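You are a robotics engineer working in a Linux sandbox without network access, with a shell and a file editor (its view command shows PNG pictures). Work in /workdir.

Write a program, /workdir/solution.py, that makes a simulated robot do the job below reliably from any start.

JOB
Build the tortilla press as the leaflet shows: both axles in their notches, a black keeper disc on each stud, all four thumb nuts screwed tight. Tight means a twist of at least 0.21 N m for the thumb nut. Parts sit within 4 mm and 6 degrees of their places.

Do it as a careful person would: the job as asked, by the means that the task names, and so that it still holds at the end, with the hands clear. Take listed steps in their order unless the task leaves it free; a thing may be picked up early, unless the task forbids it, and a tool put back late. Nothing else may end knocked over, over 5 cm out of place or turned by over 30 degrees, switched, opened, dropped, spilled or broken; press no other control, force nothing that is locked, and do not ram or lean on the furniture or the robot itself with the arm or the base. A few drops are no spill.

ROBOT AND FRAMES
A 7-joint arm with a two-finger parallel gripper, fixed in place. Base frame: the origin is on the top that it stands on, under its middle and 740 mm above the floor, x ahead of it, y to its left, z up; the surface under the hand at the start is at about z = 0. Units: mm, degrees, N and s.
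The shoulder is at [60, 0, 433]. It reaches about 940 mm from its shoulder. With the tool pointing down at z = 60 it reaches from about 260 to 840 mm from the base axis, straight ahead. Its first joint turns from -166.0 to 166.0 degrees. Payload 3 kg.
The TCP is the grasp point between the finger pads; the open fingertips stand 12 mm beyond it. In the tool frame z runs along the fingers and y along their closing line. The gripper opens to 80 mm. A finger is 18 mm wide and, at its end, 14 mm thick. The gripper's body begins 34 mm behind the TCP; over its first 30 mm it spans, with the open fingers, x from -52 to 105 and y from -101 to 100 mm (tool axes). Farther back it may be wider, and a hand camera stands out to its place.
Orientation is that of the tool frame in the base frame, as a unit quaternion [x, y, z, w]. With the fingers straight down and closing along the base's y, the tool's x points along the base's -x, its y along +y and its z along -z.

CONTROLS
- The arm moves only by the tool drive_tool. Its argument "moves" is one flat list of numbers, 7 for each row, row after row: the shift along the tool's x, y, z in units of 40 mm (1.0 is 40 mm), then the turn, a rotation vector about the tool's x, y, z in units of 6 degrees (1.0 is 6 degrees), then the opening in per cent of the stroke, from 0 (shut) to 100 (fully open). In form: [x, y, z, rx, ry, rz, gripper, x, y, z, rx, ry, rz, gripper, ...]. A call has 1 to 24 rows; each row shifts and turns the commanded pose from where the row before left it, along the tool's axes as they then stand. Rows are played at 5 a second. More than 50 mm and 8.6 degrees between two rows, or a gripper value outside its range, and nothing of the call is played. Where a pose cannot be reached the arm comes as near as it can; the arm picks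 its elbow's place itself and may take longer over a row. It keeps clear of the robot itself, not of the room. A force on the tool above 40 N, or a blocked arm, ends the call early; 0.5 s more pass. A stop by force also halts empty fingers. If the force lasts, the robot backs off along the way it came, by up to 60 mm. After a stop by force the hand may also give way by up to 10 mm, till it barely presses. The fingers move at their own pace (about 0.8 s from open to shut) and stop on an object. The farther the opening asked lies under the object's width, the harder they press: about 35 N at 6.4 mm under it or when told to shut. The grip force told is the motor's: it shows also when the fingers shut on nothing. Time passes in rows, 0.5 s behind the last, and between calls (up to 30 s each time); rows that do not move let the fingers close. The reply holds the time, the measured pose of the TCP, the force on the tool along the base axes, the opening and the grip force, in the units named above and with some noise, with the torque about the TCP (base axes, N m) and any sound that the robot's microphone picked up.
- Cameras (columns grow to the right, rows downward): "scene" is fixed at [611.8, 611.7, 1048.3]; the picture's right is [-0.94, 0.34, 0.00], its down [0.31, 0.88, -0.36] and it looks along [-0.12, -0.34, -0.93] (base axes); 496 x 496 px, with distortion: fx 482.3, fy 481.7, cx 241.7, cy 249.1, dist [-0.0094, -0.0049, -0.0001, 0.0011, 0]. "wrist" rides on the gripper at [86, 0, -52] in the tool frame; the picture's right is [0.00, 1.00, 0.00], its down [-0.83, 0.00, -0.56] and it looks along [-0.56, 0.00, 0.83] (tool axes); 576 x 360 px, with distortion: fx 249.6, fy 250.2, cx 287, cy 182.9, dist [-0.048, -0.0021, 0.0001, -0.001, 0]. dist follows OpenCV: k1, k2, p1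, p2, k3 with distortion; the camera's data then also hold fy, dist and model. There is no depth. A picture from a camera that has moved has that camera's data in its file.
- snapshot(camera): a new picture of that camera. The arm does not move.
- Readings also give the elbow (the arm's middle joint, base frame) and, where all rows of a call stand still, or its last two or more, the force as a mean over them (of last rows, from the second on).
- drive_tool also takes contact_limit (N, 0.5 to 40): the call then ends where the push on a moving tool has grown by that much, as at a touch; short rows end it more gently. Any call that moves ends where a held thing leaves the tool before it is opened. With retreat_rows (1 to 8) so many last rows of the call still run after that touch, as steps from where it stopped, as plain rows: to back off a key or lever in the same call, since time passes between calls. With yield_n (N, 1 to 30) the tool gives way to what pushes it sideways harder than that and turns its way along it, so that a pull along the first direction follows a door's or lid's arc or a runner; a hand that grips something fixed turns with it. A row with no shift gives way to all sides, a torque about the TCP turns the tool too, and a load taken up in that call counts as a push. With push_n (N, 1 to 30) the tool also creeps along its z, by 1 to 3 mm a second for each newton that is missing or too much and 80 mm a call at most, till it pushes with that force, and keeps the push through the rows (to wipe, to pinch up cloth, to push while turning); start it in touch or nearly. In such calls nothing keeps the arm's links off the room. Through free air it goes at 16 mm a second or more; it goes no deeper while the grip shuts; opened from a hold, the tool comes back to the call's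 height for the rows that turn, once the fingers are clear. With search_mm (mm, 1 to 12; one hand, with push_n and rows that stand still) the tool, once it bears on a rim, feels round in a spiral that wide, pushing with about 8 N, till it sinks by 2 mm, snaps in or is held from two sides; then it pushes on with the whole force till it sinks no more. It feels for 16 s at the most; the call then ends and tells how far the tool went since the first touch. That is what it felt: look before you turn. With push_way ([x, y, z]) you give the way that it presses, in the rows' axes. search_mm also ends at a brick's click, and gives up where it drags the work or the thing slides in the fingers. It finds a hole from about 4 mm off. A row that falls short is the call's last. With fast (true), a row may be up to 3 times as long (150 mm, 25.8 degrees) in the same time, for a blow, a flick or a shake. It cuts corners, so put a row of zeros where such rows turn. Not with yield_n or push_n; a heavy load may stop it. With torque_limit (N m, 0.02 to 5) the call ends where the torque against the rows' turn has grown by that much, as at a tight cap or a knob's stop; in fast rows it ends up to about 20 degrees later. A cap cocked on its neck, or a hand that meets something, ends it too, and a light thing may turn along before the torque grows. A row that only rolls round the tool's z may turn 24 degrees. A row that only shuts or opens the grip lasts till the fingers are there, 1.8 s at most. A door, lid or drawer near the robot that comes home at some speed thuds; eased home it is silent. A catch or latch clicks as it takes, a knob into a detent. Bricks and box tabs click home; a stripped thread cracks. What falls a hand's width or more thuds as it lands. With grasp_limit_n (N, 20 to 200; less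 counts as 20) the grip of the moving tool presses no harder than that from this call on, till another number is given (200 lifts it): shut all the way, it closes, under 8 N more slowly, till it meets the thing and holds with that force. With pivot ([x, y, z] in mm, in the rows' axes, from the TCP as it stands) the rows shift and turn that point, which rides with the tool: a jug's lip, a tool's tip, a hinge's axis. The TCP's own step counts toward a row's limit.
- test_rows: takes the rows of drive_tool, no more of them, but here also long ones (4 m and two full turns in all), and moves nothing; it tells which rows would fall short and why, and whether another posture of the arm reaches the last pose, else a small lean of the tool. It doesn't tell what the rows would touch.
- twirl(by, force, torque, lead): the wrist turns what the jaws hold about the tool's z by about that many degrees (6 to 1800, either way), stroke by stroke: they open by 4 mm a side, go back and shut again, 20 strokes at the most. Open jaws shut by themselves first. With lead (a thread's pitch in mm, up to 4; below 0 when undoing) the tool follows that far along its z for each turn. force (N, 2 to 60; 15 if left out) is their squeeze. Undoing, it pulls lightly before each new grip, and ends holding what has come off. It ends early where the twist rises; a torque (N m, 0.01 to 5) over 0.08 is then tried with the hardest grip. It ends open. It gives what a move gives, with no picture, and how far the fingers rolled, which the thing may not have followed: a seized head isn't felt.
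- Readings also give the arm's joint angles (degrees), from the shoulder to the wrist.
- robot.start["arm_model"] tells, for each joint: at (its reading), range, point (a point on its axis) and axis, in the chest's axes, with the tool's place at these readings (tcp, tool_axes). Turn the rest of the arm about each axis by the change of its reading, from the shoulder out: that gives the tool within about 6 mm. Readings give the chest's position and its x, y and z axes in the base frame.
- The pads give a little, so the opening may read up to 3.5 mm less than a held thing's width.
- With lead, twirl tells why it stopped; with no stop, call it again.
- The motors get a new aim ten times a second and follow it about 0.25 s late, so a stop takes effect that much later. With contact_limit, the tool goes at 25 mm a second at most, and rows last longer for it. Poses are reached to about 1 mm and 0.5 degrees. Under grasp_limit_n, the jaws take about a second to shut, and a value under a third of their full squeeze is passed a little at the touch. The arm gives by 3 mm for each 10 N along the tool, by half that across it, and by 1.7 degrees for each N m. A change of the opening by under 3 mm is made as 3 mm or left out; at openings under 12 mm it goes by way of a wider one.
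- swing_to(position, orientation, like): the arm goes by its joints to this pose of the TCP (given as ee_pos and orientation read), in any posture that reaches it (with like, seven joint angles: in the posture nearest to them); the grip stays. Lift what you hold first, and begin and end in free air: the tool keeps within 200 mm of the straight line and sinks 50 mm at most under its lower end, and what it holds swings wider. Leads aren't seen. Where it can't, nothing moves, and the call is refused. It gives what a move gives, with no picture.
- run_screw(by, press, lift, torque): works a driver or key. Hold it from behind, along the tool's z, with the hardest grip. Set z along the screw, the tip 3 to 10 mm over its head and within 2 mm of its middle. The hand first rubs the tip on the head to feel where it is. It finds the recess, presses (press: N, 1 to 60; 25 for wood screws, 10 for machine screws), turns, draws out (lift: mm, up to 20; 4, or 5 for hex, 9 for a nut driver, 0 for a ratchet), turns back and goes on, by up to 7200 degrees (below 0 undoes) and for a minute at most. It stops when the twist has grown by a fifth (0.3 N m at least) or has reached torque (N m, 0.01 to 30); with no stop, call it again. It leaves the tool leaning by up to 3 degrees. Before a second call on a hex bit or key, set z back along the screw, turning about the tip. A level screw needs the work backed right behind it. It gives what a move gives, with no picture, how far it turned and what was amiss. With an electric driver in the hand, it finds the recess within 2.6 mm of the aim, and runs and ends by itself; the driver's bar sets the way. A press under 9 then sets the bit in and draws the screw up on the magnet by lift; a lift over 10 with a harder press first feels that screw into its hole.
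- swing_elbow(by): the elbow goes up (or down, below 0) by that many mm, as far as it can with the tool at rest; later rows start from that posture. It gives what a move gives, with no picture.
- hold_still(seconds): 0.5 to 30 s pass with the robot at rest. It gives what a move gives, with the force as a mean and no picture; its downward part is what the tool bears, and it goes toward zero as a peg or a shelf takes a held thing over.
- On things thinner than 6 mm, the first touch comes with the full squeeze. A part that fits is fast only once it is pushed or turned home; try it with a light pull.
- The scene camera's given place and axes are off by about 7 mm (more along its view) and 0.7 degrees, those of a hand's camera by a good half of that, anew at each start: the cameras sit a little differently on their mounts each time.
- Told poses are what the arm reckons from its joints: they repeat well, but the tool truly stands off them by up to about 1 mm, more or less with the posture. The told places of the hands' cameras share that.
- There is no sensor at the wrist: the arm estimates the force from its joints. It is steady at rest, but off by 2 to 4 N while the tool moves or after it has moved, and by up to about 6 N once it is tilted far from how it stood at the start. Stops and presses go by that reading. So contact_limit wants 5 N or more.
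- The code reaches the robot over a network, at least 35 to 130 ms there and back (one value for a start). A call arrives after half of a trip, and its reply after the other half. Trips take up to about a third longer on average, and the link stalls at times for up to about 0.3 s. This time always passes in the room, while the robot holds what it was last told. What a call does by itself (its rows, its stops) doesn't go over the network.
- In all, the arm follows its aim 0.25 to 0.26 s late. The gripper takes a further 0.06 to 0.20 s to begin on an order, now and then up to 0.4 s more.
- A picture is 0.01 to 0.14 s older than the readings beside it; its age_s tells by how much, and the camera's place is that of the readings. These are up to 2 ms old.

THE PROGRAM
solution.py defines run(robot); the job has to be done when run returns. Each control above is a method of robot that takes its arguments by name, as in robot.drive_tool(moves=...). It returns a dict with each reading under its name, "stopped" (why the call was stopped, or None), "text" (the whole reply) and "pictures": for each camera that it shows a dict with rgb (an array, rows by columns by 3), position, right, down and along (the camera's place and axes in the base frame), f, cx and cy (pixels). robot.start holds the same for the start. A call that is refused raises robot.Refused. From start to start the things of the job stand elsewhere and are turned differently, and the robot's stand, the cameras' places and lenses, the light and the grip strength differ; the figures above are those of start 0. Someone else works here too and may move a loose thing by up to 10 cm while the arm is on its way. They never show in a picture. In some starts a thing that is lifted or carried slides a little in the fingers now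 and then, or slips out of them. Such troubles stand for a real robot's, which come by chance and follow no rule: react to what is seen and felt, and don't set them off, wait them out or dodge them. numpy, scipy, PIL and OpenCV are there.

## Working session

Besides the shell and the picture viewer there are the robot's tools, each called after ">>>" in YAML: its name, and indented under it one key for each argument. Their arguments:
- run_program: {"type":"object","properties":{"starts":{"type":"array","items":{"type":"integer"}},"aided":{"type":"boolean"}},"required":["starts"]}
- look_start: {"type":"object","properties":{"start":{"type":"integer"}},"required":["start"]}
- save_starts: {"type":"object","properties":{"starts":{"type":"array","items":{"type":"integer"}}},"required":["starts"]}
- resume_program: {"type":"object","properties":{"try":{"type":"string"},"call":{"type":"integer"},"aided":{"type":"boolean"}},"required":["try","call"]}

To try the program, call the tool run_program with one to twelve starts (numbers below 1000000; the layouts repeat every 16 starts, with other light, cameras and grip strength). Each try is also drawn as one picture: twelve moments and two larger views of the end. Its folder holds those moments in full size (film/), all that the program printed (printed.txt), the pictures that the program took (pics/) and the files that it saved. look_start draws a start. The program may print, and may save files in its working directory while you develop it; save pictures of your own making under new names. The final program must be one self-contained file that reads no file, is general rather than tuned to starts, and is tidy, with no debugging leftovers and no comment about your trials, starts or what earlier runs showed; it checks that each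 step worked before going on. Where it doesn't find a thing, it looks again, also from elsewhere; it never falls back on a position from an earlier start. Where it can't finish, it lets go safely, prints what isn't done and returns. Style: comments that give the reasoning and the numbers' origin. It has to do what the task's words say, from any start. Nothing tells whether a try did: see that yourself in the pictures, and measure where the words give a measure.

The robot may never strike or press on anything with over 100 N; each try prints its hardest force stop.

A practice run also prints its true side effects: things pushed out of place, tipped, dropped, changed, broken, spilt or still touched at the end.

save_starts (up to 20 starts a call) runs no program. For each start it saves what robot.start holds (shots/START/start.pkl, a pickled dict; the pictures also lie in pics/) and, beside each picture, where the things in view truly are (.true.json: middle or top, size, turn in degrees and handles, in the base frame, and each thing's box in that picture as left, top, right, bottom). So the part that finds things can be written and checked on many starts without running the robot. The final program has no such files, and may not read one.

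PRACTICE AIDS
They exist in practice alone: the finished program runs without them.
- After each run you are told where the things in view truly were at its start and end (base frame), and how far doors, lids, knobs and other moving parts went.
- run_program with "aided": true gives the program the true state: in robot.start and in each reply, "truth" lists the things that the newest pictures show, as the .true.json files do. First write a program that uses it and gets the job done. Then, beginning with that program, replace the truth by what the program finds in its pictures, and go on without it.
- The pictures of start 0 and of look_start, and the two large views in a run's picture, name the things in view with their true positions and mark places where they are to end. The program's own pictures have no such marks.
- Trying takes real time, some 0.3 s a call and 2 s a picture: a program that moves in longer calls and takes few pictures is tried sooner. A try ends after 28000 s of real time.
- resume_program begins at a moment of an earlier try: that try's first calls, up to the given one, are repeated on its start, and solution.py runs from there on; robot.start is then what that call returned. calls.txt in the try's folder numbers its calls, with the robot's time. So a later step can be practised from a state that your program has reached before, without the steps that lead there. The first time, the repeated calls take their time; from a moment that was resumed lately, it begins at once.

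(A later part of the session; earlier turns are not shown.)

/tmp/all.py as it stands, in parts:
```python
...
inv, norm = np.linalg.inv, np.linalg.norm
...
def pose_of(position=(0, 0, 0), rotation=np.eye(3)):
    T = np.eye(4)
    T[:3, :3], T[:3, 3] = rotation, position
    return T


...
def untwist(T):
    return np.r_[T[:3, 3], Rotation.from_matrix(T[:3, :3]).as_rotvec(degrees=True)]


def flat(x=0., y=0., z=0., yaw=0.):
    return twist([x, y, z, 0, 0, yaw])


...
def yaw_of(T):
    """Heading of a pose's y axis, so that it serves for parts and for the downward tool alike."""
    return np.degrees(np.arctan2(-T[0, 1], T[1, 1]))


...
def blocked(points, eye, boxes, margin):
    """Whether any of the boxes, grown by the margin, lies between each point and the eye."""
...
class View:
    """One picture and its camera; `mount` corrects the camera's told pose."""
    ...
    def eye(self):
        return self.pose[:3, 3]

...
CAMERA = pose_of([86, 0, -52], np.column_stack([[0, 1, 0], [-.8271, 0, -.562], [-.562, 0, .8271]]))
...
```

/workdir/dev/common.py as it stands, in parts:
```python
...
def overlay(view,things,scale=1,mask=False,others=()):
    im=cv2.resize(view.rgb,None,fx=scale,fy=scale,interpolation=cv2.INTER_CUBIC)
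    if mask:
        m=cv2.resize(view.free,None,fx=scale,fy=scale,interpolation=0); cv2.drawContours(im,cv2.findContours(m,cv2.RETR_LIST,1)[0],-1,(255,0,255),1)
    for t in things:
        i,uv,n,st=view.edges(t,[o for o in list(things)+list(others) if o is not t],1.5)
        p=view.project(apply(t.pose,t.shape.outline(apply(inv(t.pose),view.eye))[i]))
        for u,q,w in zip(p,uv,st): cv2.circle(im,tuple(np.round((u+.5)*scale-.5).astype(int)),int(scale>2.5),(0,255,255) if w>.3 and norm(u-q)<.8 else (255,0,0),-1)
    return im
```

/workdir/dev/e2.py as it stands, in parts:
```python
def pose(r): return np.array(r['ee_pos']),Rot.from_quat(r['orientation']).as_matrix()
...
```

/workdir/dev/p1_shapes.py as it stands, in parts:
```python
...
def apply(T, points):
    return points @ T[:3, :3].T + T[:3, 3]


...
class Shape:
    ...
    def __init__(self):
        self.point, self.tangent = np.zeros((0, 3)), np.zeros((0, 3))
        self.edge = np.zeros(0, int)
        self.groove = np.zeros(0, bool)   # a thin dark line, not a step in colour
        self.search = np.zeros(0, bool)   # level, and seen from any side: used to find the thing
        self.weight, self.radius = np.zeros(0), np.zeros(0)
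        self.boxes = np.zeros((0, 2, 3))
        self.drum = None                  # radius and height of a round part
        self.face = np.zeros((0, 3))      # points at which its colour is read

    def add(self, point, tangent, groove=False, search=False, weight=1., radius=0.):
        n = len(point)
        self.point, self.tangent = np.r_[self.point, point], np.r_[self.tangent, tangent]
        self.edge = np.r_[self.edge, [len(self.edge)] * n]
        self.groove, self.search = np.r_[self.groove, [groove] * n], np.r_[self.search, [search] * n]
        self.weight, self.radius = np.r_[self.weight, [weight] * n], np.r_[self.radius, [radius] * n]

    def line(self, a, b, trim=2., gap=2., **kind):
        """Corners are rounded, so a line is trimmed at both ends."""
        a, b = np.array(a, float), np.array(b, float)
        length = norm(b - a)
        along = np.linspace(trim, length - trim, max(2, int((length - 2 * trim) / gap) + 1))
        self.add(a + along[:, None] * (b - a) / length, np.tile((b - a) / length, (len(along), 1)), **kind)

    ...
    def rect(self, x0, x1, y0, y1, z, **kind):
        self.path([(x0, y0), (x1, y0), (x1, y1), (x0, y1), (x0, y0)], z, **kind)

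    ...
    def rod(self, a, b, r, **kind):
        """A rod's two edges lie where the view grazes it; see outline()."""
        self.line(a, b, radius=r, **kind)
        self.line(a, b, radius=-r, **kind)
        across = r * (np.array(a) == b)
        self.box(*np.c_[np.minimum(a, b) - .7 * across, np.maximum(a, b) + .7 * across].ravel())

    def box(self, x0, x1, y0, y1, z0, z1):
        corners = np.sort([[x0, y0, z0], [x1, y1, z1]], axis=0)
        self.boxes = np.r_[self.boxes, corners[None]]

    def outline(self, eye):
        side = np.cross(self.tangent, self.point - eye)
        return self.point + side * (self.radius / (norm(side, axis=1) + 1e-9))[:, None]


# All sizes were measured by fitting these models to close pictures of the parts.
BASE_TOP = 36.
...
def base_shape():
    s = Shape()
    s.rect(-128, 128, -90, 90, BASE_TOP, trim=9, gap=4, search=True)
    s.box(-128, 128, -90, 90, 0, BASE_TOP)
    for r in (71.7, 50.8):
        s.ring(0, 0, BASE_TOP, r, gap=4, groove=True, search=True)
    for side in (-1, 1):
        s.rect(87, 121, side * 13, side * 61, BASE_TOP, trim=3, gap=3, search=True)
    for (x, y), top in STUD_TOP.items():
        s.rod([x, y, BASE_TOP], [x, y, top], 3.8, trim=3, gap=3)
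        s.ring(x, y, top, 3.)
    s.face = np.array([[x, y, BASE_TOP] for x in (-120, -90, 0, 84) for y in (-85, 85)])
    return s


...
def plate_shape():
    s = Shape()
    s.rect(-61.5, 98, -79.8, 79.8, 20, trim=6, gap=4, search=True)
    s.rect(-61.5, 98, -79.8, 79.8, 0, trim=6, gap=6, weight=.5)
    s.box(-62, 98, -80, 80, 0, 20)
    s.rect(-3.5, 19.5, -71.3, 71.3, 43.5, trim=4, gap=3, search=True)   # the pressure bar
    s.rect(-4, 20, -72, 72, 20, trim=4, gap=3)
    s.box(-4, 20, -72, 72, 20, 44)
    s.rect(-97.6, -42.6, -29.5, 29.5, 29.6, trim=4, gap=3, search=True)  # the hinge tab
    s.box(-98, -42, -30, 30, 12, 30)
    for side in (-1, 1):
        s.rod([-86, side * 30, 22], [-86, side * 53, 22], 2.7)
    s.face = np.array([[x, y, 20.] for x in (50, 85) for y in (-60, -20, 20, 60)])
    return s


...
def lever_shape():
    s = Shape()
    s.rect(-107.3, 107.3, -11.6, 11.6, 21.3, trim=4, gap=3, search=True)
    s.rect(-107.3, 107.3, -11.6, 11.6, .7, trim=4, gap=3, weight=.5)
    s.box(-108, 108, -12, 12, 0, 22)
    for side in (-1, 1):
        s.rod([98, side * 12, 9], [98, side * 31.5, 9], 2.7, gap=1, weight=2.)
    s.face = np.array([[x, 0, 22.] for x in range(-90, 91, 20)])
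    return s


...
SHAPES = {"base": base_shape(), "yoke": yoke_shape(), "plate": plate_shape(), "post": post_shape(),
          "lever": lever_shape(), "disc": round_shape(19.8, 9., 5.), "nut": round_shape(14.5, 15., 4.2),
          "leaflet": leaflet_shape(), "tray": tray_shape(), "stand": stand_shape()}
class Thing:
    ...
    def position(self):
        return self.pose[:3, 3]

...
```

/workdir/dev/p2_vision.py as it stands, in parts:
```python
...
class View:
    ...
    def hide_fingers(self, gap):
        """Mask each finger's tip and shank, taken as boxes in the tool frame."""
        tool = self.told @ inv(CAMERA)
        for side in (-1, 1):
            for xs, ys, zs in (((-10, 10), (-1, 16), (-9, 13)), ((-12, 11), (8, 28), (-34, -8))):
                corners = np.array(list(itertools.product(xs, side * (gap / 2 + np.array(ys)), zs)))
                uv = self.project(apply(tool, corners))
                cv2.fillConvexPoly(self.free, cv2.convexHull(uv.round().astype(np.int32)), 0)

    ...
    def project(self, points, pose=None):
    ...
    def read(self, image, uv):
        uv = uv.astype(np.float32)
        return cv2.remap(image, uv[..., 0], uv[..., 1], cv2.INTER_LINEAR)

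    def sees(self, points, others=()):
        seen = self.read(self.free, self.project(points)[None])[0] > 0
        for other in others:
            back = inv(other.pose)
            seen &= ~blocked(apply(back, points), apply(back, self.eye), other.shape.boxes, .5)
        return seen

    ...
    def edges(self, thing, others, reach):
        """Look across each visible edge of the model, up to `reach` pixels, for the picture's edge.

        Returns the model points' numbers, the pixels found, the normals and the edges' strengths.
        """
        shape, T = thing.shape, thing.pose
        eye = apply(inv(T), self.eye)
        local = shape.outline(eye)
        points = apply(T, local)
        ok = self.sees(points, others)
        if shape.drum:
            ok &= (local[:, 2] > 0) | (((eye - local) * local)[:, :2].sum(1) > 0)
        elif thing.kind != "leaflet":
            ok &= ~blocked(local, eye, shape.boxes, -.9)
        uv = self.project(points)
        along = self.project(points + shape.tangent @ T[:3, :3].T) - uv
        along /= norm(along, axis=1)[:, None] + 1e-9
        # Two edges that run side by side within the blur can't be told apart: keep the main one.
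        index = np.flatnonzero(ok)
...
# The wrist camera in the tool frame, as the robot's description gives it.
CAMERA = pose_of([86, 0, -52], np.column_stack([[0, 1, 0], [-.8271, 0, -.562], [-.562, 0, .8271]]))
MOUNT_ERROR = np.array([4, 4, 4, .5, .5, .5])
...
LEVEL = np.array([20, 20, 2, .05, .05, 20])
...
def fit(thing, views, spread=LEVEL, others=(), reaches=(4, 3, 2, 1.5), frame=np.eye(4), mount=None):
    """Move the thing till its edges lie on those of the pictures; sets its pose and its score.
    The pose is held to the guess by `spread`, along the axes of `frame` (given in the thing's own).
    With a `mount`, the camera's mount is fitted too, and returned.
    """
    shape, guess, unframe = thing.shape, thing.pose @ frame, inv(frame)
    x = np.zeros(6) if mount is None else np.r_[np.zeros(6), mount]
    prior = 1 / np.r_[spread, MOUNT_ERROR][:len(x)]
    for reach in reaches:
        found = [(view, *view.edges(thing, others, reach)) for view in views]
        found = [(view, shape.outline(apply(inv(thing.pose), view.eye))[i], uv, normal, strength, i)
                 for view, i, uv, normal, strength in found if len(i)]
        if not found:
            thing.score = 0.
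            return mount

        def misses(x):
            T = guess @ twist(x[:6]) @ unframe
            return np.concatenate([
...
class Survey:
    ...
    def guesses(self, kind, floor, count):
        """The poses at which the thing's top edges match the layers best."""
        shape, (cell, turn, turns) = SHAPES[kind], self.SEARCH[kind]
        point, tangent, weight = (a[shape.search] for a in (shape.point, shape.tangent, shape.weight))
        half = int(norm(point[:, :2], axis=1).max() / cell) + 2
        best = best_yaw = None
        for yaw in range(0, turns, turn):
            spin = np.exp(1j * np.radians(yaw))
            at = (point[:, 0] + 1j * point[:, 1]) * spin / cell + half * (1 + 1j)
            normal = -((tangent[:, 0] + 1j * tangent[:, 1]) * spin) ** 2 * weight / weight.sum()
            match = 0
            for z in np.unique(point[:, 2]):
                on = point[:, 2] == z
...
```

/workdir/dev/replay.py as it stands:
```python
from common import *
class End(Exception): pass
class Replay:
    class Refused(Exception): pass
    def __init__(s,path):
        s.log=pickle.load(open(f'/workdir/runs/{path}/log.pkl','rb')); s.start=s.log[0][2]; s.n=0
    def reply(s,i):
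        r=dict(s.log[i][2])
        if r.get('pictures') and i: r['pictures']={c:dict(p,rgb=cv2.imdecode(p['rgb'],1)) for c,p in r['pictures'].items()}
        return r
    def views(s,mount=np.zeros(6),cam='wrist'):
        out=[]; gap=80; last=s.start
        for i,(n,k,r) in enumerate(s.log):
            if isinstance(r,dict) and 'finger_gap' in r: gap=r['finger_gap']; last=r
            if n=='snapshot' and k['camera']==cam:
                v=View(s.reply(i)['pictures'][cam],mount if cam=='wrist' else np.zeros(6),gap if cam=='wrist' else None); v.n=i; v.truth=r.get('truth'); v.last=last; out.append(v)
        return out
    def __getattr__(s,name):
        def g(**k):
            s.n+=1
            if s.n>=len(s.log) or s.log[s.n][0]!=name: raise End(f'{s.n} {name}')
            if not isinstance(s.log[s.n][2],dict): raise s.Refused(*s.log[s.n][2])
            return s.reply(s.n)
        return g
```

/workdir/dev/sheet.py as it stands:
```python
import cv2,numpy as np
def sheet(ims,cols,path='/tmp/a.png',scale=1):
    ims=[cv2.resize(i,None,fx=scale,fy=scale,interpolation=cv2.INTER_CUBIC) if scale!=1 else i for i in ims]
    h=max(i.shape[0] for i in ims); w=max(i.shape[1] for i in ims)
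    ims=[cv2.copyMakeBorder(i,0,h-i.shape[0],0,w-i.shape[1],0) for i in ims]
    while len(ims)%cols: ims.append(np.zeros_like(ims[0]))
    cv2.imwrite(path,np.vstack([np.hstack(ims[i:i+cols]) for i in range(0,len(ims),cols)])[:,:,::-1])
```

View /tmp/a.png

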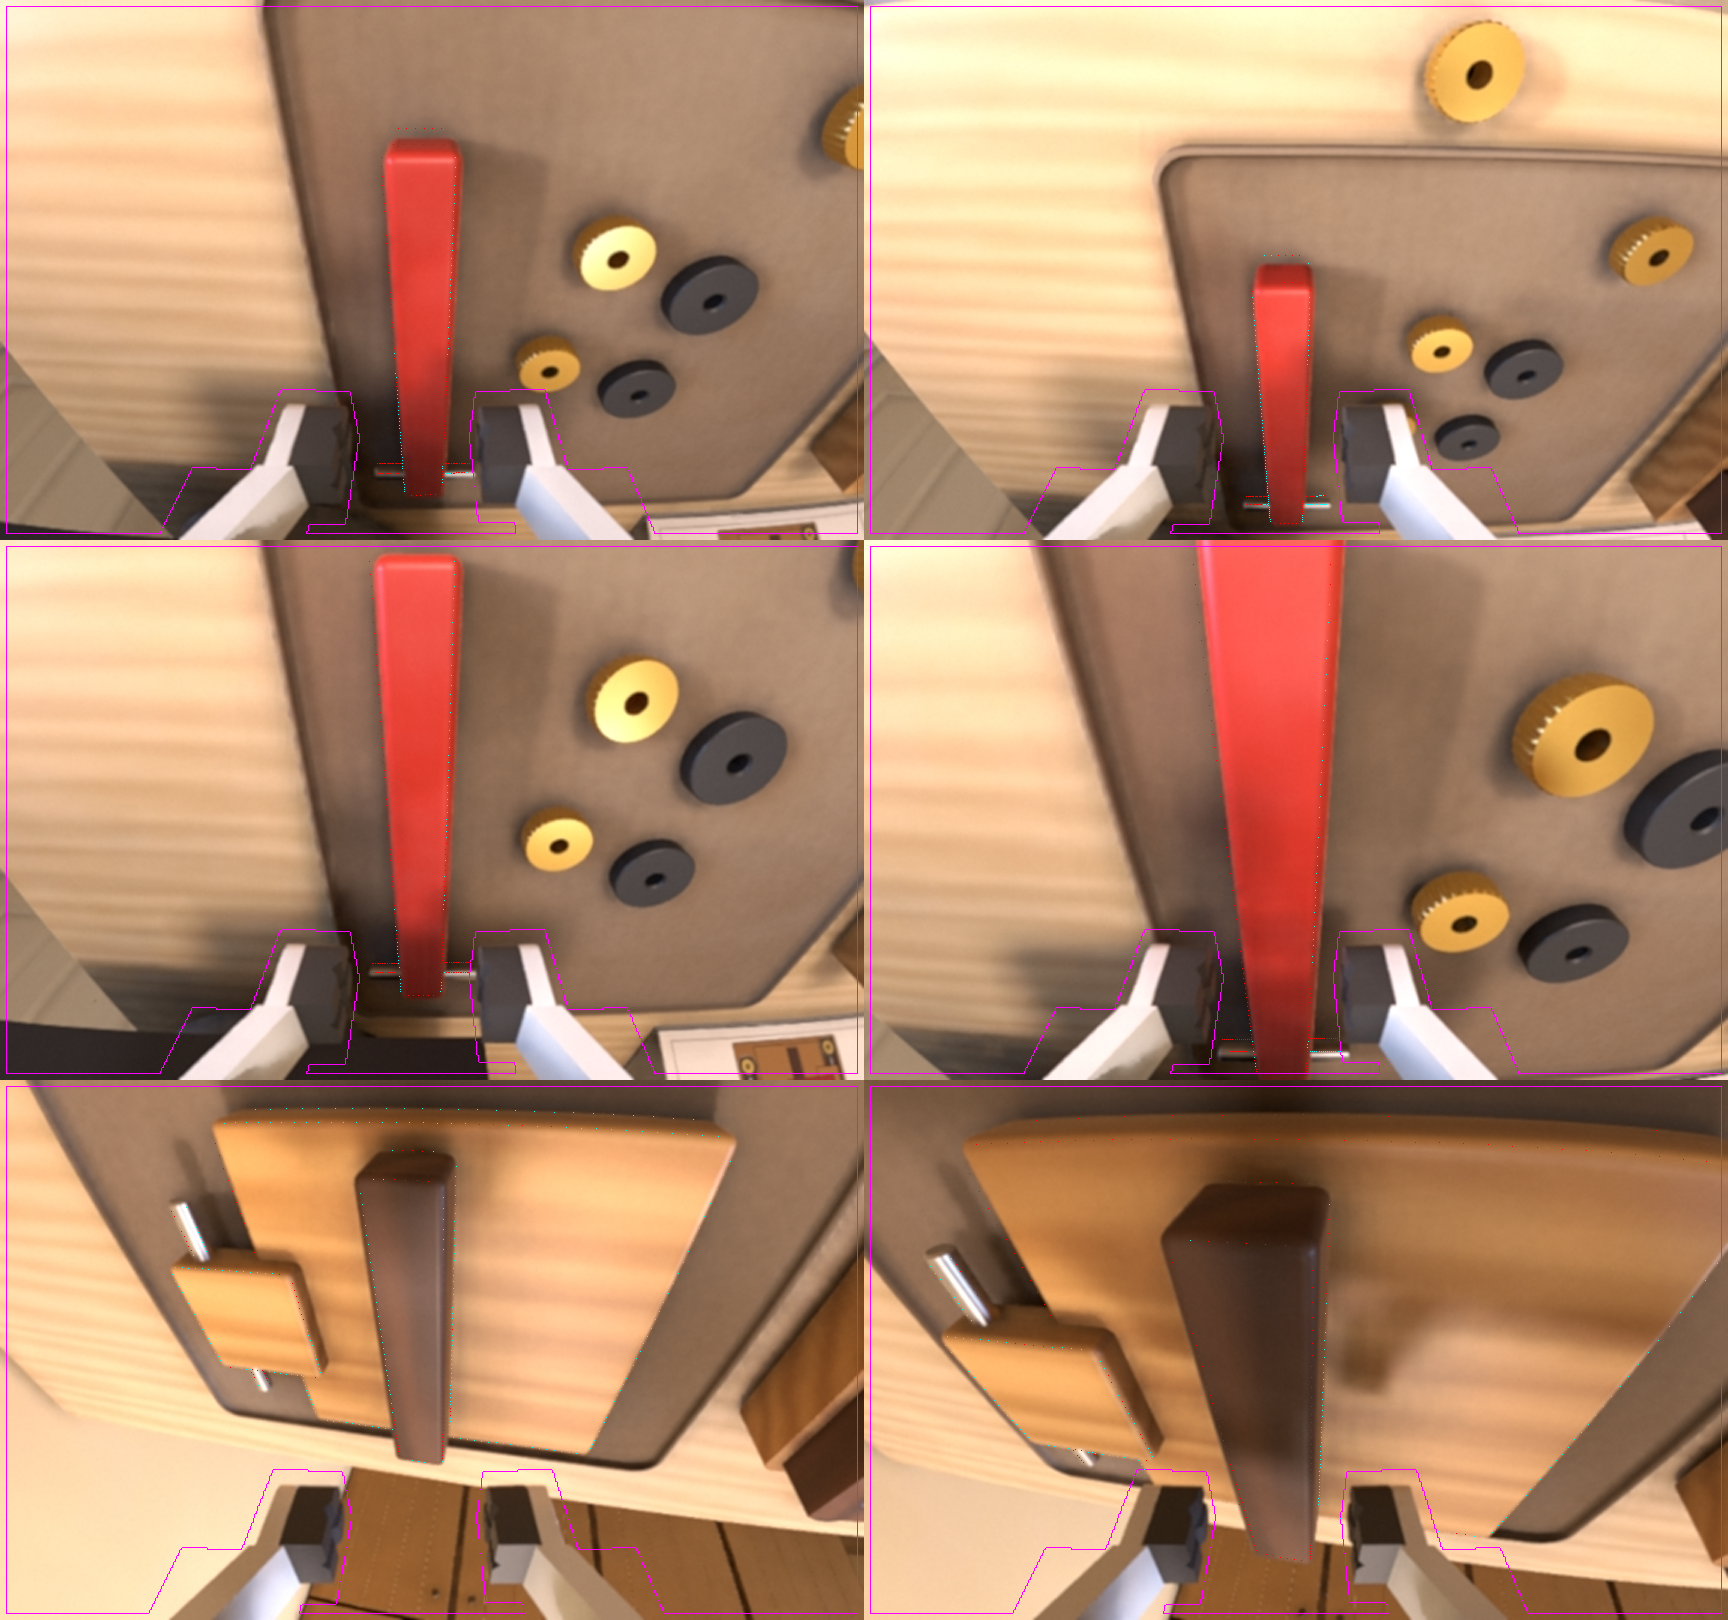

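```bash
cd /workdir/dev; cat > s1.py <<'E'
from replay import *
np.set_printoptions(precision=2)
r=Replay('007_start0')
vs=r.views()
for v in vs:
    T=pose_of(v.last['ee_pos'],Rotation.from_quat(v.last['orientation']).as_matrix())
    C=v.told@inv(CAMERA)
    k=r.log[v.n-1][1]['moves'][-7:]
    print(v.n,T[:3,3].round(),'yaw %4.0f'%yaw_of(T),'dW',C[:3,3]-T[:3,3],'dT',untwist(inv(T)@C),'last row %.1f'%(norm(k[:3])*40))
print(r.start['ee_pos'],r.start['pictures']['wrist']['position'],r.start['pictures']['wrist']['along'].tolist())
E
python s1.py
```

```text
5 [434. 212. 340.] yaw   30 dW [-1.14 -0.1  -0.19] dT [ 1.04  0.48  0.19 -0.11 -0.04  0.14] last row 6.9
7 [ 531. -199.  339.] yaw  -23 dW [-1.25 -0.11 -0.07] dT [ 1.11 -0.58  0.07 -0.12  0.04  0.03] last row 0.0
9 [385. 178. 339.] yaw   28 dW [-0.97 -0.18 -0.2 ] dT [ 0.94  0.3   0.19 -0.1   0.04  0.01] last row 0.0
11 [577. 172. 339.] yaw  119 dW [-0.26 -0.27  0.32] dT [ 0.11  0.36 -0.32 -0.03 -0.13  0.18] last row 0.0
13 [616. 307. 341.] yaw -151 dW [-0.26  0.35 -0.09] dT [-0.07 -0.43  0.09  0.17 -0.02  0.14] last row 0.0
16 [482. 345. 340.] yaw  -61 dW [-1.    0.31 -0.17] dT [ 0.75 -0.72  0.17 -0.05  0.18  0.09] last row 0.6
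18 [524. 267. 190.] yaw  -61 dW [-1.32  0.08 -0.57] dT [ 0.71 -1.12  0.57  0.03  0.12  0.03] last row 29.9
20 [564. 278. 190.] yaw   29 dW [-0.8   0.06 -0.09] dT [ 0.6   0.44  0.32 -0.19  0.05 -0.07] last row 0.0
22 [555. 210. 190.] yaw  119 dW [-0.2  -0.28  0.31] dT [ 0.06  0.31 -0.34  0.03 -0.08  0.08] last row 0.3
24 [515. 251. 190.] yaw -151 dW [-0.44  0.37  0.17] dT [-0.17 -0.54 -0.21  0.12 -0.1   0.08] last row 0.0
26 [294. 236. 300.] yaw  150 dW [-0.14 -0.12  0.33] dT [-0.06  0.17 -0.33  0.08 -0.18  0.02] last row 0.0
28 [209. 258. 300.] yaw   60 dW [-0.86 -0.23  0.38] dT [ 0.63  0.63 -0.39 -0.19 -0.09  0.01] last row 0.0
31 [838. 180. 297.] yaw  109 dW [-0.45 -0.37  0.07] dT [ 0.2   0.55 -0.07 -0.08 -0.22  0.13] last row 0.0
33 [744. 234. 301.] yaw   18 dW [-0.72 -0.3  -0.03] dT [ 0.78 -0.06  0.03 -0.09 -0.01  0.03] last row 0.0
36 [780. 144.  96.] yaw -179 dW [-0.61  0.02 -0.49] dT [-0.6  -0.03  0.49  0.2  -0.11  0.05] last row 34.2
38 [780. 145.  49.] yaw -179 dW [-0.42 -0.17  0.3 ] dT [-0.42  0.16 -0.3   0.17 -0.14  0.  ] last row 0.0
44 [780. 143.  47.] yaw -179 dW [-0.06  0.09 -0.27] dT [-0.06 -0.09  0.27  0.11 -0.06  0.02] last row 0.0
47 [626. 312. 121.] yaw   91 dW [-0.39 -0.39  0.08] dT [ 0.38  0.4  -0.08 -0.11 -0.24  0.07] last row 0.0
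49 [628. 312. 106.] yaw   91 dW [-0.45 -0.53  0.09] dT [ 0.52  0.47 -0.09  0.02 -0.11  0.04] last row 0.0
55 [627. 313. 122.] yaw   92 dW [-0.83 -0.41  0.08] dT [ 0.39  0.84 -0.08  0.03 -0.2   0.08] last row 0.0
57 [801. 292. 115.] yaw   89 dW [-0.39 -0.37  0.29] dT [ 0.31  0.33 -0.42 -0.09 -0.13  0.17] last row 7.6
59 [810. 301.  66.] yaw   89 dW [-0.76 -0.78 -0.05] dT [ 0.77  0.75 -0.21 -0.04 -0.11  0.14] last row 0.0
61 [802. 292. 115.] yaw   89 dW [-0.62 -0.26  0.02] dT [ 0.24  0.6  -0.18 -0.12 -0.15  0.18] last row 0.0
63 [809. 301.  66.] yaw   89 dW [-0.52 -0.78  0.57] dT [ 0.67  0.4  -0.77 -0.07 -0.17  0.08] last row 0.0
65 [803. 292. 116.] yaw   89 dW [-0.6  -0.54  0.22] dT [ 0.48  0.54 -0.41 -0.04 -0.08  0.11] last row 0.0
67 [809. 300.  66.] yaw   89 dW [-0.5  -0.25  0.45] dT [ 0.17  0.41 -0.56 -0.03 -0.12  0.1 ] last row 0.0
69 [802. 292. 116.] yaw   89 dW [-0.24 -0.22  0.24] dT [ 0.17  0.19 -0.32 -0.01 -0.17  0.14] last row 0.0
71 [810. 301.  66.] yaw   89 dW [-0.38 -0.55  0.07] dT [ 0.52  0.36 -0.23 -0.02 -0.13  0.11] last row 0.0
75 [816. 305.  67.] yaw   89 dW [-1.11 -0.27 -0.51] dT [ 0.33  1.18  0.26 -0.11 -0.18  0.12] last row 0.0
78 [536. 264. 113.] yaw   92 dW [-0.62 -0.33  0.26] dT [ 0.26  0.62 -0.32 -0.06 -0.13  0.04] last row 0.0
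82 [534. 264.  95.] yaw   92 dW [-0.96 -0.44 -0.27] dT [ 0.45  0.97  0.18 -0.09 -0.12  0.11] last row 0.4
87 [535. 259. 145.] yaw   92 dW [-0.42 -0.19  0.18] dT [ 0.14  0.42 -0.21 -0.08 -0.2   0.08] last row 0.0
89 [313. 277. 134.] yaw   24 dW [-0.77 -0.31  0.02] dT [ 0.83  0.03 -0.03 -0.05 -0.06  0.  ] last row 30.1
91 [314. 276.  87.] yaw   24 dW [-1.02 -0.3   0.03] dT [ 1.05  0.14 -0.03 -0.06 -0.06  0.06] last row 0.0
95 [314. 276.  86.] yaw   24 dW [-0.82 -0.39 -0.2 ] dT [ 0.91 -0.02  0.19 -0.09 -0.02  0.03] last row 0.0
98 [420. 301. 194.] yaw   91 dW [-0.52 -0.33  0.14] dT [ 0.32  0.52 -0.14 -0.07 -0.19  0.09] last row 0.0
101 [420. 299. 177.] yaw   91 dW [-0.57 -0.24  0.39] dT [ 0.22  0.57 -0.4   0.02 -0.13  0.16] last row 0.2
107 [420. 300. 162.] yaw   91 dW [-0.33 -0.43  0.4 ] dT [ 0.42  0.34 -0.4   0.03 -0.13  0.18] last row 0.0
109 [314. 167. 129.] yaw   90 dW [-0.8  -0.11 -0.07] dT [ 0.08  0.81  0.1  -0.08 -0.06 -0.01] last row 32.9
111 [314. 151.  86.] yaw   90 dW [-0.72 -0.13  0.54] dT [ 0.31  0.71 -0.46 -0.01 -0.07  0.04] last row 0.0
115 [314. 143.  86.] yaw   90 dW [-0.63 -0.63  0.23] dT [ 0.67  0.63 -0.   -0.04 -0.05  0.12] last row 0.0
118 [423. 223. 194.] yaw   92 dW [-0.36  0.    0.39] dT [ 0.12  0.36 -0.37 -0.1  -0.18  0.02] last row 0.0
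120 [422. 223. 177.] yaw   92 dW [-0.52 -0.16  0.48] dT [ 0.3   0.53 -0.41 -0.07 -0.16  0.03] last row 0.0
126 [422. 230. 161.] yaw   92 dW [-0.55 -0.51  0.31] dT [ 0.57  0.57 -0.11 -0.02 -0.15  0.03] last row 0.0
129 [118. 332.  92.] yaw  -90 dW [-0.6   0.28 -0.27] dT [ 0.28 -0.6   0.27  0.09  0.07  0.08] last row 34.6
131 [120. 387.  97.] yaw  -90 dW [-0.97  0.53 -0.12] dT [ 0.53 -0.97  0.12  0.05  0.15  0.05] last row 0.0
133 [119. 296.  98.] yaw  -90 dW [-0.79  0.59 -0.31] dT [ 0.58 -0.79  0.31  0.07  0.04  0.05] last row 0.0
135 [120. 292.  51.] yaw  -90 dW [-1.08  0.16 -0.07] dT [ 0.16 -1.08  0.07  0.06  0.02  0.06] last row 0.0
142 [120. 289.  46.] yaw  -90 dW [-0.7   0.41 -0.09] dT [ 0.41 -0.7   0.08  0.    0.12  0.07] last row 0.0
[165.1, 417.3, 346.9] [ 78.  417.3 399.1] [0.5611, 0.0014, -0.8278]
```

```bash
cd /workdir/dev; cat > s1.py <<'E'
from replay import *
np.set_printoptions(precision=3)
for s in range(16):
    st=pickle.load(open(f'/workdir/shots/{s}/start.pkl','rb'))
    T=pose_of(st['ee_pos'],Rotation.from_quat(st['orientation']).as_matrix()); v=View(st['pictures']['wrist'])
    print(s,untwist(inv(T)@v.told@inv(CAMERA)), round(yaw_of(T)))
for run in ('007_start0','005_start13','004_start12'):
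  try:
    r=Replay(run); A=[];b=[];rot=[]
    for v in r.views():
        T=pose_of(v.last['ee_pos'],Rotation.from_quat(v.last['orientation']).as_matrix()); C=v.told@inv(CAMERA)
        A.append(np.c_[np.eye(3),T[:3,:3]]); b.append(C[:3,3]-T[:3,3]); rot.append(Rotation.from_matrix(C[:3,:3]@T[:3,:3].T).as_rotvec(degrees=True))
    A=np.vstack(A); b=np.concatenate(b); rot=np.concatenate(rot)
    x=np.linalg.lstsq(A,b,rcond=.05)[0]; print(run,x,(A@x-b).std()); x=np.linalg.lstsq(A,rot,rcond=.05)[0]; print('  rot',x,(A@x-rot).std())
  except Exception as e: print(run,e)
E
python s1.py
```

```text
0 [ 1.157 -0.02  -0.101 -0.068  0.065  0.008] 0
1 [ 1.105 -0.386  0.114 -0.006  0.008  0.061] 0
2 [ 0.5    0.46  -0.131  0.074 -0.003 -0.067] 0
3 [ 0.805  0.812  0.114 -0.07   0.008  0.034] 0
4 [ 0.825 -0.581  0.411 -0.01   0.14  -0.006] 0
5 [-0.459  0.078  0.173  0.001  0.048 -0.053] 0
6 [ 1.047  0.066 -0.185  0.025  0.058  0.091] 0
7 [ 0.123  0.665  0.077  0.056  0.032 -0.011] 0
8 [ 0.086 -0.362  0.25   0.028 -0.016  0.11 ] 0
9 [-0.083  0.703 -0.028  0.017  0.027 -0.028] 0
10 [-0.175  0.497 -0.218 -0.009 -0.079 -0.059] 0
11 [-0.489 -0.203 -0.043 -0.029 -0.21  -0.047] 0
12 [ 0.13   0.536 -0.009  0.126 -0.075 -0.031] 0
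13 [ 0.002 -0.449  0.009 -0.025  0.005 -0.019] 0
14 [ 0.693 -0.067 -0.106  0.056 -0.005  0.011] 0
15 [-0.214 -0.422  0.183 -0.032 -0.013  0.035] 0
007_start0 [-0.687 -0.004 -0.162  0.371 -0.134 -0.226] 0.2138896858789049
  rot [ 0.116  0.066 -0.017  0.01  -0.028  0.054] 0.047058904093526685
005_start13 need at least one array to concatenate
004_start12 need at least one array to concatenate
```

```bash
cd /workdir/dev; python - <<'E'
s=open('p1_shapes.py').read()
s=s.replace("""        self.weight, self.radius = np.zeros(0), np.zeros(0)
""","""        self.weight, self.radius = np.zeros(0), np.zeros(0)
        self.outward = np.zeros((0, 3))   # at a rounded edge, from the middle of the rounding
""")
s=s.replace("""[weight] * n], np.r_[self.radius, [radius] * n]
""","""[weight] * n], np.r_[self.radius, [radius] * n]
        self.outward = np.r_[self.outward, np.zeros((n, 3))]
""")
s=s.replace("""    def outline(self, eye):
        side = np.cross(self.tangent, self.point - eye)
        return self.point + side * (self.radius / (norm(side, axis=1) + 1e-9))[:, None]
""","""    def block(self, x0, x1, y0, y1, z0, z1, r, foot=True, gap=3.):
        \"\"\"A box whose edges are rounded by r.\"\"\"
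        self.box(x0, x1, y0, y1, z0, z1)
        for z, up in ((z1, 1), (z0, -1))[:1 + foot]:
            corners = [(x0 + r, y0 + r), (x1 - r, y0 + r), (x1 - r, y1 - r), (x0 + r, y1 - r)]
            for a, b in zip(corners, corners[1:] + corners):
                first = len(self.point)
                self.line([*a, z - up * r], [*b, z - up * r], gap=gap, search=up > 0, radius=r)
                self.outward[first:] = (np.cross(self.tangent[-1], [0, 0, 1]) + [0, 0, up]) / np.sqrt(2)

    def outline(self, eye):
        \"\"\"The edge points as seen from the eye, and which of them are mere changes of shade.\"\"\"
        side = np.cross(self.tangent, self.point - eye)
        side /= norm(side, axis=1)[:, None] + 1e-9
        facing = (side * self.outward).sum(1)
        side[facing < 0] *= -1
        soft = self.outward.any(1) & (abs(facing) < .66)  # the view doesn't graze the rounding
        side[soft] = self.outward[soft]
        return self.point + side * self.radius[:, None], soft
""")
s=s.replace("""    s.rect(-128, 128, -90, 90, BASE_TOP, trim=9, gap=4, search=True)
    s.box(-128, 128, -90, 90, 0, BASE_TOP)
""","""    s.block(-128, 128, -90, 90, 0, BASE_TOP, P['base'], foot=False, gap=4)
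""")
s=s.replace("s.rect(87, 121, side * 13, side * 61,","s.rect(104-P['px'], 104+P['px'], side * (37-P['py']), side * (37+P['py']),")
a=s.index("    s.rect(-61.5, 98, -79.8, 79.8, 20"); b=s.index("    for side in (-1, 1):\n        s.rod([-86")
s=s[:a]+"""    s.block(-62, 98, -80, 80, 0, 20, P['board'], gap=4)
    s.block(-4, 20, -72, 72, 20, 44, P['bar'])      # the pressure bar
    s.block(-98, -42, -30, 30, P['tabz'], 30, P['tab'], foot=False)   # the hinge tab
"""+s[b:]
a=s.index("    s.rect(-107.3"); b=s.index("    for side in (-1, 1):\n        s.rod([98")
s=s[:a]+"    s.block(-108, 108, -12, 12, 0, 22, P['lever'])\n"+s[b:]
s=s.replace("# All sizes were","P=dict(base=2.,px=17,py=24,board=2.,bar=3.,tab=2.,tabz=12,lever=3.)\n# All sizes were")
open('p1_shapes.py','w').write(s)
s=open('p2_vision.py').read()
s=s.replace("local = shape.outline(eye)\n","local, soft = shape.outline(eye)\n")
s=s.replace("        ok = self.sees(points, others)\n","        ok = self.sees(points, others) & ~soft\n")
s=s.replace("view.eye))[i], uv","view.eye))[0][i], uv")
s=s.replace("""        point, tangent, weight = (a[shape.search] for a in (shape.point, shape.tangent, shape.weight))
""","""        corner = (shape.point + np.sqrt(2) * shape.outward * shape.radius[:, None]).round(3)
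        point, tangent, weight = (a[shape.search] for a in (corner, shape.tangent, shape.weight))
""")
s=s.replace("pose_of([86, 0, -52]","pose_of([86.3, 0, -52]")
open('p2_vision.py','w').write(s)
s=open('common.py').read().replace("view.eye))[i]))","view.eye))[0][i]))")
open('common.py','w').write(s)
E
cat > s2.py <<'E'
from replay import *
import common
r=Replay('007_start0'); S=pickle.load(open('/workdir/runs/007_start0/states.pkl','rb'))[0]
st=S[33]; vs={v.n:v for v in r.views(np.array(st['mount']))}
def get(kind): return [Thing(t[0],np.array(t[1])) for t in st['loose']+[st['base']] if t[0]==kind][0]
def test(kind,ns,key,vals,fn):
    old=P[key]
    for val in vals:
        P[key]=val; SHAPES[kind]=fn(); t=get(kind); V=[vs[n] for n in ns]
        fit(t,V,LEVEL,(),(12,8,5,3,2,1.5,1.5))
        ms=[]
        for v in V:
            i,uv,n,w=v.edges(t,(),2); p=v.project(apply(t.pose,t.shape.outline(apply(inv(t.pose),v.eye))[0][i])); ms.append(abs(((p-uv)*n).sum(1))[w>.5])
        print(kind,key,val,'score %.3f res %.3f'%(t.score,np.concatenate(ms).mean()),t.position.round(2).tolist())
    P[key]=old
test('lever',(26,28,109,111,115,129,131,133,135),'lever',(1,2,2.5,3,3.5,4,5),lever_shape)
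ns=(31,33,36,38,57,59)
test('plate',ns,'bar',(1,2,3,4,5),plate_shape)
test('plate',ns,'board',(.5,1,2,3,4),plate_shape)
test('plate',ns,'tab',(.5,1,2,3,4),plate_shape)
ns=(9,11,13,16,18,20,22,24,47,49)
test('base',ns,'base',(.5,1,2,3,4),base_shape)
test('base',ns,'px',(16.2,16.4,16.6,16.8,17),base_shape)
test('base',ns,'py',(23.2,23.4,23.6,23.8,24),base_shape)
E
python s2.py
```

```text
lever lever 1 score 0.607 res 0.451 [119.34, 282.12, 5.54]
lever lever 2 score 0.633 res 0.431 [119.41, 282.07, 5.4]
lever lever 2.5 score 0.640 res 0.430 [119.43, 282.01, 5.33]
lever lever 3 score 0.643 res 0.454 [119.42, 281.98, 5.26]
lever lever 3.5 score 0.614 res 0.483 [119.24, 282.05, 5.37]
lever lever 4 score 0.600 res 0.493 [119.14, 282.08, 5.45]
lever lever 5 score 0.565 res 0.455 [118.95, 282.1, 5.51]
plate bar 1 score 0.704 res 0.541 [822.45, 305.01, 3.85]
plate bar 2 score 0.706 res 0.473 [822.24, 305.02, 3.76]
plate bar 3 score 0.701 res 0.470 [822.18, 304.98, 3.79]
plate bar 4 score 0.735 res 0.437 [822.13, 305.04, 3.76]
plate bar 5 score 0.747 res 0.427 [822.05, 305.04, 3.73]
plate board 0.5 score 0.648 res 0.498 [822.44, 305.19, 3.35]
plate board 1 score 0.666 res 0.483 [822.34, 305.14, 3.51]
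plate board 2 score 0.701 res 0.470 [822.18, 304.98, 3.79]
plate board 3 score 0.727 res 0.462 [822.08, 304.61, 4.1]
plate board 4 score 0.618 res 0.543 [822.22, 304.38, 3.66]
plate tab 0.5 score 0.652 res 0.535 [822.17, 304.96, 3.82]
plate tab 1 score 0.674 res 0.503 [822.15, 304.99, 3.72]
plate tab 2 score 0.701 res 0.470 [822.18, 304.98, 3.79]
plate tab 3 score 0.701 res 0.465 [822.23, 304.96, 3.94]
plate tab 4 score 0.681 res 0.494 [822.24, 304.96, 4.01]
base base 0.5 score 0.839 res 0.312 [524.49, 264.82, -0.05]
base base 1 score 0.836 res 0.314 [524.52, 264.81, 0.07]
base base 2 score 0.823 res 0.347 [524.58, 264.81, 0.32]
base base 3 score 0.784 res 0.408 [524.66, 264.78, 0.48]
base base 4 score 0.793 res 0.365 [524.53, 264.78, 0.07]
base px 16.2 score 0.819 res 0.358 [524.6, 264.8, 0.32]
base px 16.4 score 0.826 res 0.348 [524.61, 264.8, 0.31]
base px 16.6 score 0.830 res 0.343 [524.61, 264.81, 0.3]
base px 16.8 score 0.828 res 0.342 [524.6, 264.81, 0.31]
base px 17 score 0.823 res 0.347 [524.58, 264.81, 0.32]
base py 23.2 score 0.813 res 0.351 [524.58, 264.79, 0.34]
base py 23.4 score 0.817 res 0.347 [524.58, 264.8, 0.33]
base py 23.6 score 0.821 res 0.343 [524.58, 264.8, 0.33]
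base py 23.8 score 0.823 res 0.343 [524.58, 264.81, 0.32]
base py 24 score 0.823 res 0.347 [524.58, 264.81, 0.32]
```

```bash
cd /workdir/dev; cat > s3.py <<'E'
from replay import *
r=Replay('007_start0'); S=pickle.load(open('/workdir/runs/007_start0/states.pkl','rb'))[0]
st=S[33]; vs={v.n:v for v in r.views(np.array(st['mount']))}
print([t for t in r.start['truth'] if 'lever' in t['name']][-1])
L=Thing('lever',flat(119.5,278.8,4,-90))
ims=[]
for n,x in ((109,98),(111,98),(28,98),(129,98),(129,-100),(133,-100),(120,-100),(89,-100)):
    v=vs[n]; c=v.project(apply(L.pose,np.array([[x,0,12.]])))[0]; k=5; h=42
    M=np.array([[k,0,-k*c[0]+k*h],[0,k,-k*c[1]+k*h]]); im=cv2.warpAffine(v.rgb,M,(2*k*h,2*k*h),flags=cv2.INTER_CUBIC)
    loc,soft=L.shape.outline(apply(inv(L.pose),v.eye)); ok=~blocked(loc,apply(inv(L.pose),v.eye),L.shape.boxes,-1.5)
    for p,s in zip(v.project(apply(L.pose,loc[ok])),soft[ok]): cv2.circle(im,tuple((M@np.r_[p,1]).round().astype(int)),1,(0,0,255) if s else (0,255,255),-1)
    ims.append(im)
sheet(ims,4)
E
python s3.py
```

```text
{'name': 'press lever', 'centre': [120.0, 278.0, 15.0], 'size': [216.0, 63.0, 22.0], 'yaw': -90.0, 'tilt': 0, 'foot_top_z': [4.0, 26.0]}
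```

View /tmp/a.png

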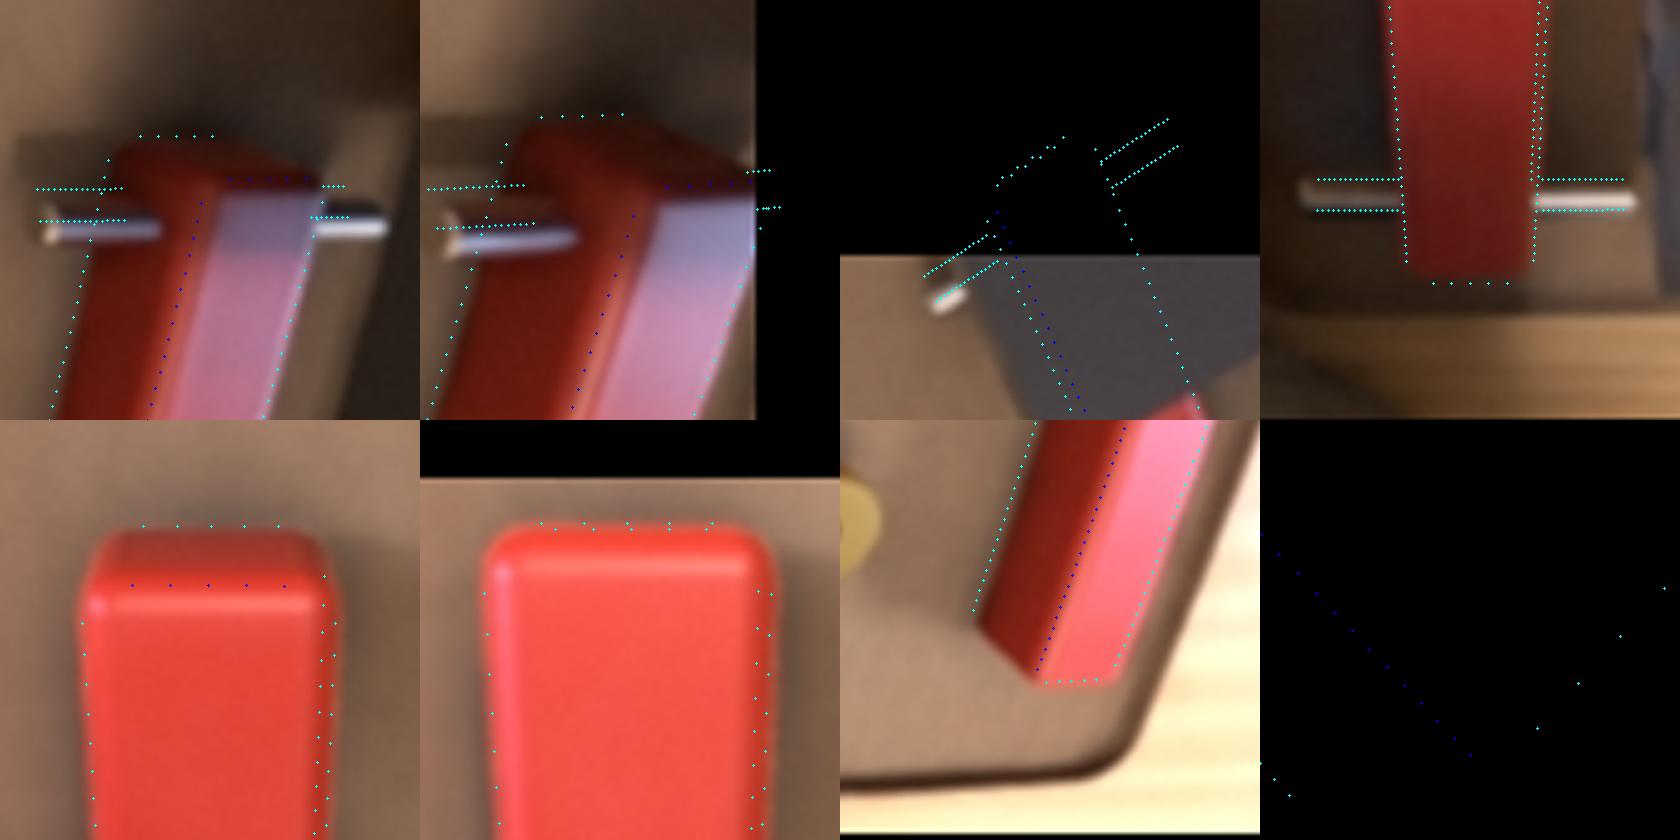

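```bash
cd /workdir/dev; python - <<'E'
s=open('p1_shapes.py').read()
s=s.replace("s.block(-62, 98, -80, 80, 0, 20, P['board'], gap=4)","s.block(P['b0'], 98, -80, 80, 0, P['bh'], P['board'], gap=4)")
s=s.replace("s.block(-4, 20, -72, 72, 20, 44, P['bar'])","s.block(P['r0'], P['r1'], -P['rl'], P['rl'], P['bh'], 44, P['bar'])")
s=s.replace("s.block(-98, -42, -30, 30, P['tabz'], 30, P['tab'], foot=False)","s.block(-98, P['t1'], -P['tw'], P['tw'], P['tabz'], P['th'], P['tab'], foot=False)")
s=s.replace("s.rod([-86, side * 30, 22], [-86, side * 53, 22], 2.7)","s.rod([P['ax'], side * 30, P['az']], [P['ax'], side * 53, P['az']], 3., weight=.5)")
s=s.replace("s.block(-108, 108, -12, 12, 0, 22, P['lever'])","s.block(-108, 108, -P['lw'], P['lw'], 0, 22, P['lever'])")
s=s.replace("s.rod([98, side * 12, 9], [98, side * 31.5, 9], 2.7, gap=1, weight=2.)","s.rod([P['lx'], side * 12, P['lz']], [P['lx'], side * 31.5, P['lz']], 3., gap=1, weight=.5)")
s=s.replace("P=dict(base=2.,px=17,py=24,board=2.,bar=3.,tab=2.,tabz=12,lever=3.)","P=dict(base=1.,px=16.6,py=23.6,board=2.,bar=4.,tab=2.,tabz=12,lever=3.,b0=-62,bh=20,r0=-4.5,r1=20.5,rl=72,t1=-42,tw=30,th=30,ax=-86,az=21,lw=12.5,lx=96,lz=11)")
open('p1_shapes.py','w').write(s)
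E
cat > s4.py <<'E'
from replay import *
from scipy.optimize import least_squares
r=Replay('007_start0'); S=pickle.load(open('/workdir/runs/007_start0/states.pkl','rb'))[0]
st=S[33]; vs={v.n:v for v in r.views(np.array(st['mount']))}
stand=Thing('stand',np.eye(4))
def joint(kind,fn,groups,keys):
    # each view gets a small shift of its own
    ts=[Thing(kind,T) for T,_ in groups]
    for it,reach in enumerate((5,4,3,2,2,2)):
        SHAPES[kind]=fn(); obs=[]
        for g,(t,(_,ns)) in enumerate(zip(ts,groups)):
            t.shape=SHAPES[kind]
            for n in ns:
                v=vs[n]; i,uv,nn,w=v.edges(t,[stand],reach); obs.append((g,v,i,uv,nn,w))
        N=len(SHAPES[kind].point); P0=dict(P); sh0=SHAPES[kind]
        D=[]
        for k in keys:
            for e in (1e-3,-1e-3):
                P[k]=P0[k]+e; sh=fn(); P[k]=P0[k]
                if len(sh.point)==N: break
            D.append(((sh.point-sh0.point)/e,(sh.radius-sh0.radius)/e))
        import copy
        def res(x):
            sh=copy.copy(sh0); sh.point=sh0.point+sum(a*d[0] for a,d in zip(x,D)); sh.radius=sh0.radius+sum(a*d[1] for a,d in zip(x,D)); out=[]; o=len(keys)
            for j,(g,v,i,uv,nn,w) in enumerate(obs):
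                T=flat(*x[o+4*len(ts)+3*j:][:3])@ts[g].pose@flat(*x[o+4*g:o+4*g+4])
                loc=sh.outline(apply(inv(ts[g].pose),v.eye))[0][i]
                out.append(((v.project(apply(T,loc))-uv)*nn).sum(1)*np.sqrt(w))
            return np.r_[np.concatenate(out),x[o+4*len(ts):]/.15,x[:o]*.1]
        s=least_squares(res,np.zeros(len(keys)+4*len(ts)+3*len(obs)),loss='cauchy',f_scale=reach/4,max_nfev=15)
        for k,a in zip(keys,s.x): P[k]+=a
        for g,t in enumerate(ts): t.pose=t.pose@flat(*s.x[len(keys)+4*g:][:4])
    print(kind,{k:round(P[k],2) for k in keys},[t.position.round(2).tolist() for t in ts],np.median(abs(s.fun)))
joint('lever',lever_shape,[(flat(119.5,278.8,4,-90),(26,28,89,91,95,98,101,107,109,111,115,118,120,126,129,131,133,135))],['lw','lever','lx','lz'])
B=np.array(st['base'][1])
joint('plate',plate_shape,[(flat(822.2,305,4,-179),(31,33,36,38,44,57,59,63)),(B@flat(-17.5,0,36),(87,98,101,107,118,120,126))],['board','bar','tab','b0','bh','r0','r1','rl','t1','tw','th','ax','az'])
print(B[:3,3])
E
python s4.py
```

```text
lever {'lw': np.float64(12.31), 'lever': np.float64(3.32), 'lx': np.float64(95.18), 'lz': np.float64(8.83)} [[119.32, 278.72, 4.98]] 0.16025644063990152
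plate {'board': np.float64(-3.04), 'bar': np.float64(2.31), 'tab': np.float64(14.75), 'b0': np.float64(-59.55), 'bh': np.float64(18.55), 'r0': np.float64(-4.44), 'r1': np.float64(20.93), 'rl': np.float64(72.2), 't1': np.float64(-42.03), 'tw': np.float64(31.65), 'th': np.float64(34.59), 'ax': np.float64(-83.6), 'az': np.float64(23.42)} [[823.3, 305.63, 3.65], [546.01, 265.02, 32.12]] 0.15907578270178577
[524.5 264.8  -0.2]
```

```bash
cd /workdir/dev; cat > s3.py <<'E'
from replay import *
r=Replay('007_start0'); S=pickle.load(open('/workdir/runs/007_start0/states.pkl','rb'))[0]
st=S[33]; vs={v.n:v for v in r.views(np.array(st['mount']))}
B=np.array(st['base'][1])
ims=[]
for n,T in ((87,B@flat(-17.5,0,36)),(126,B@flat(-17.5,0,36)),(59,flat(822.2,305,4,-179)),(38,flat(822.2,305,4,-179))):
    L=Thing('plate',T); v=vs[n]; k=2.2
    M=np.array([[k,0,-k*(0 if n!=38 else 100)],[0,k,0]],float); im=cv2.warpAffine(v.rgb,M,(int(k*440),int(k*330)),flags=cv2.INTER_CUBIC)
    loc,soft=L.shape.outline(apply(inv(L.pose),v.eye)); ok=~blocked(loc,apply(inv(L.pose),v.eye),L.shape.boxes,-1.5)
    for p,s in zip(v.project(apply(L.pose,loc[ok])),soft[ok]): cv2.circle(im,tuple((M@np.r_[p,1]).round().astype(int)),1,(0,0,255) if s else (0,255,255),-1)
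    ims.append(im)
sheet(ims,2)
E
python s3.py
```

```text
(no output)
```

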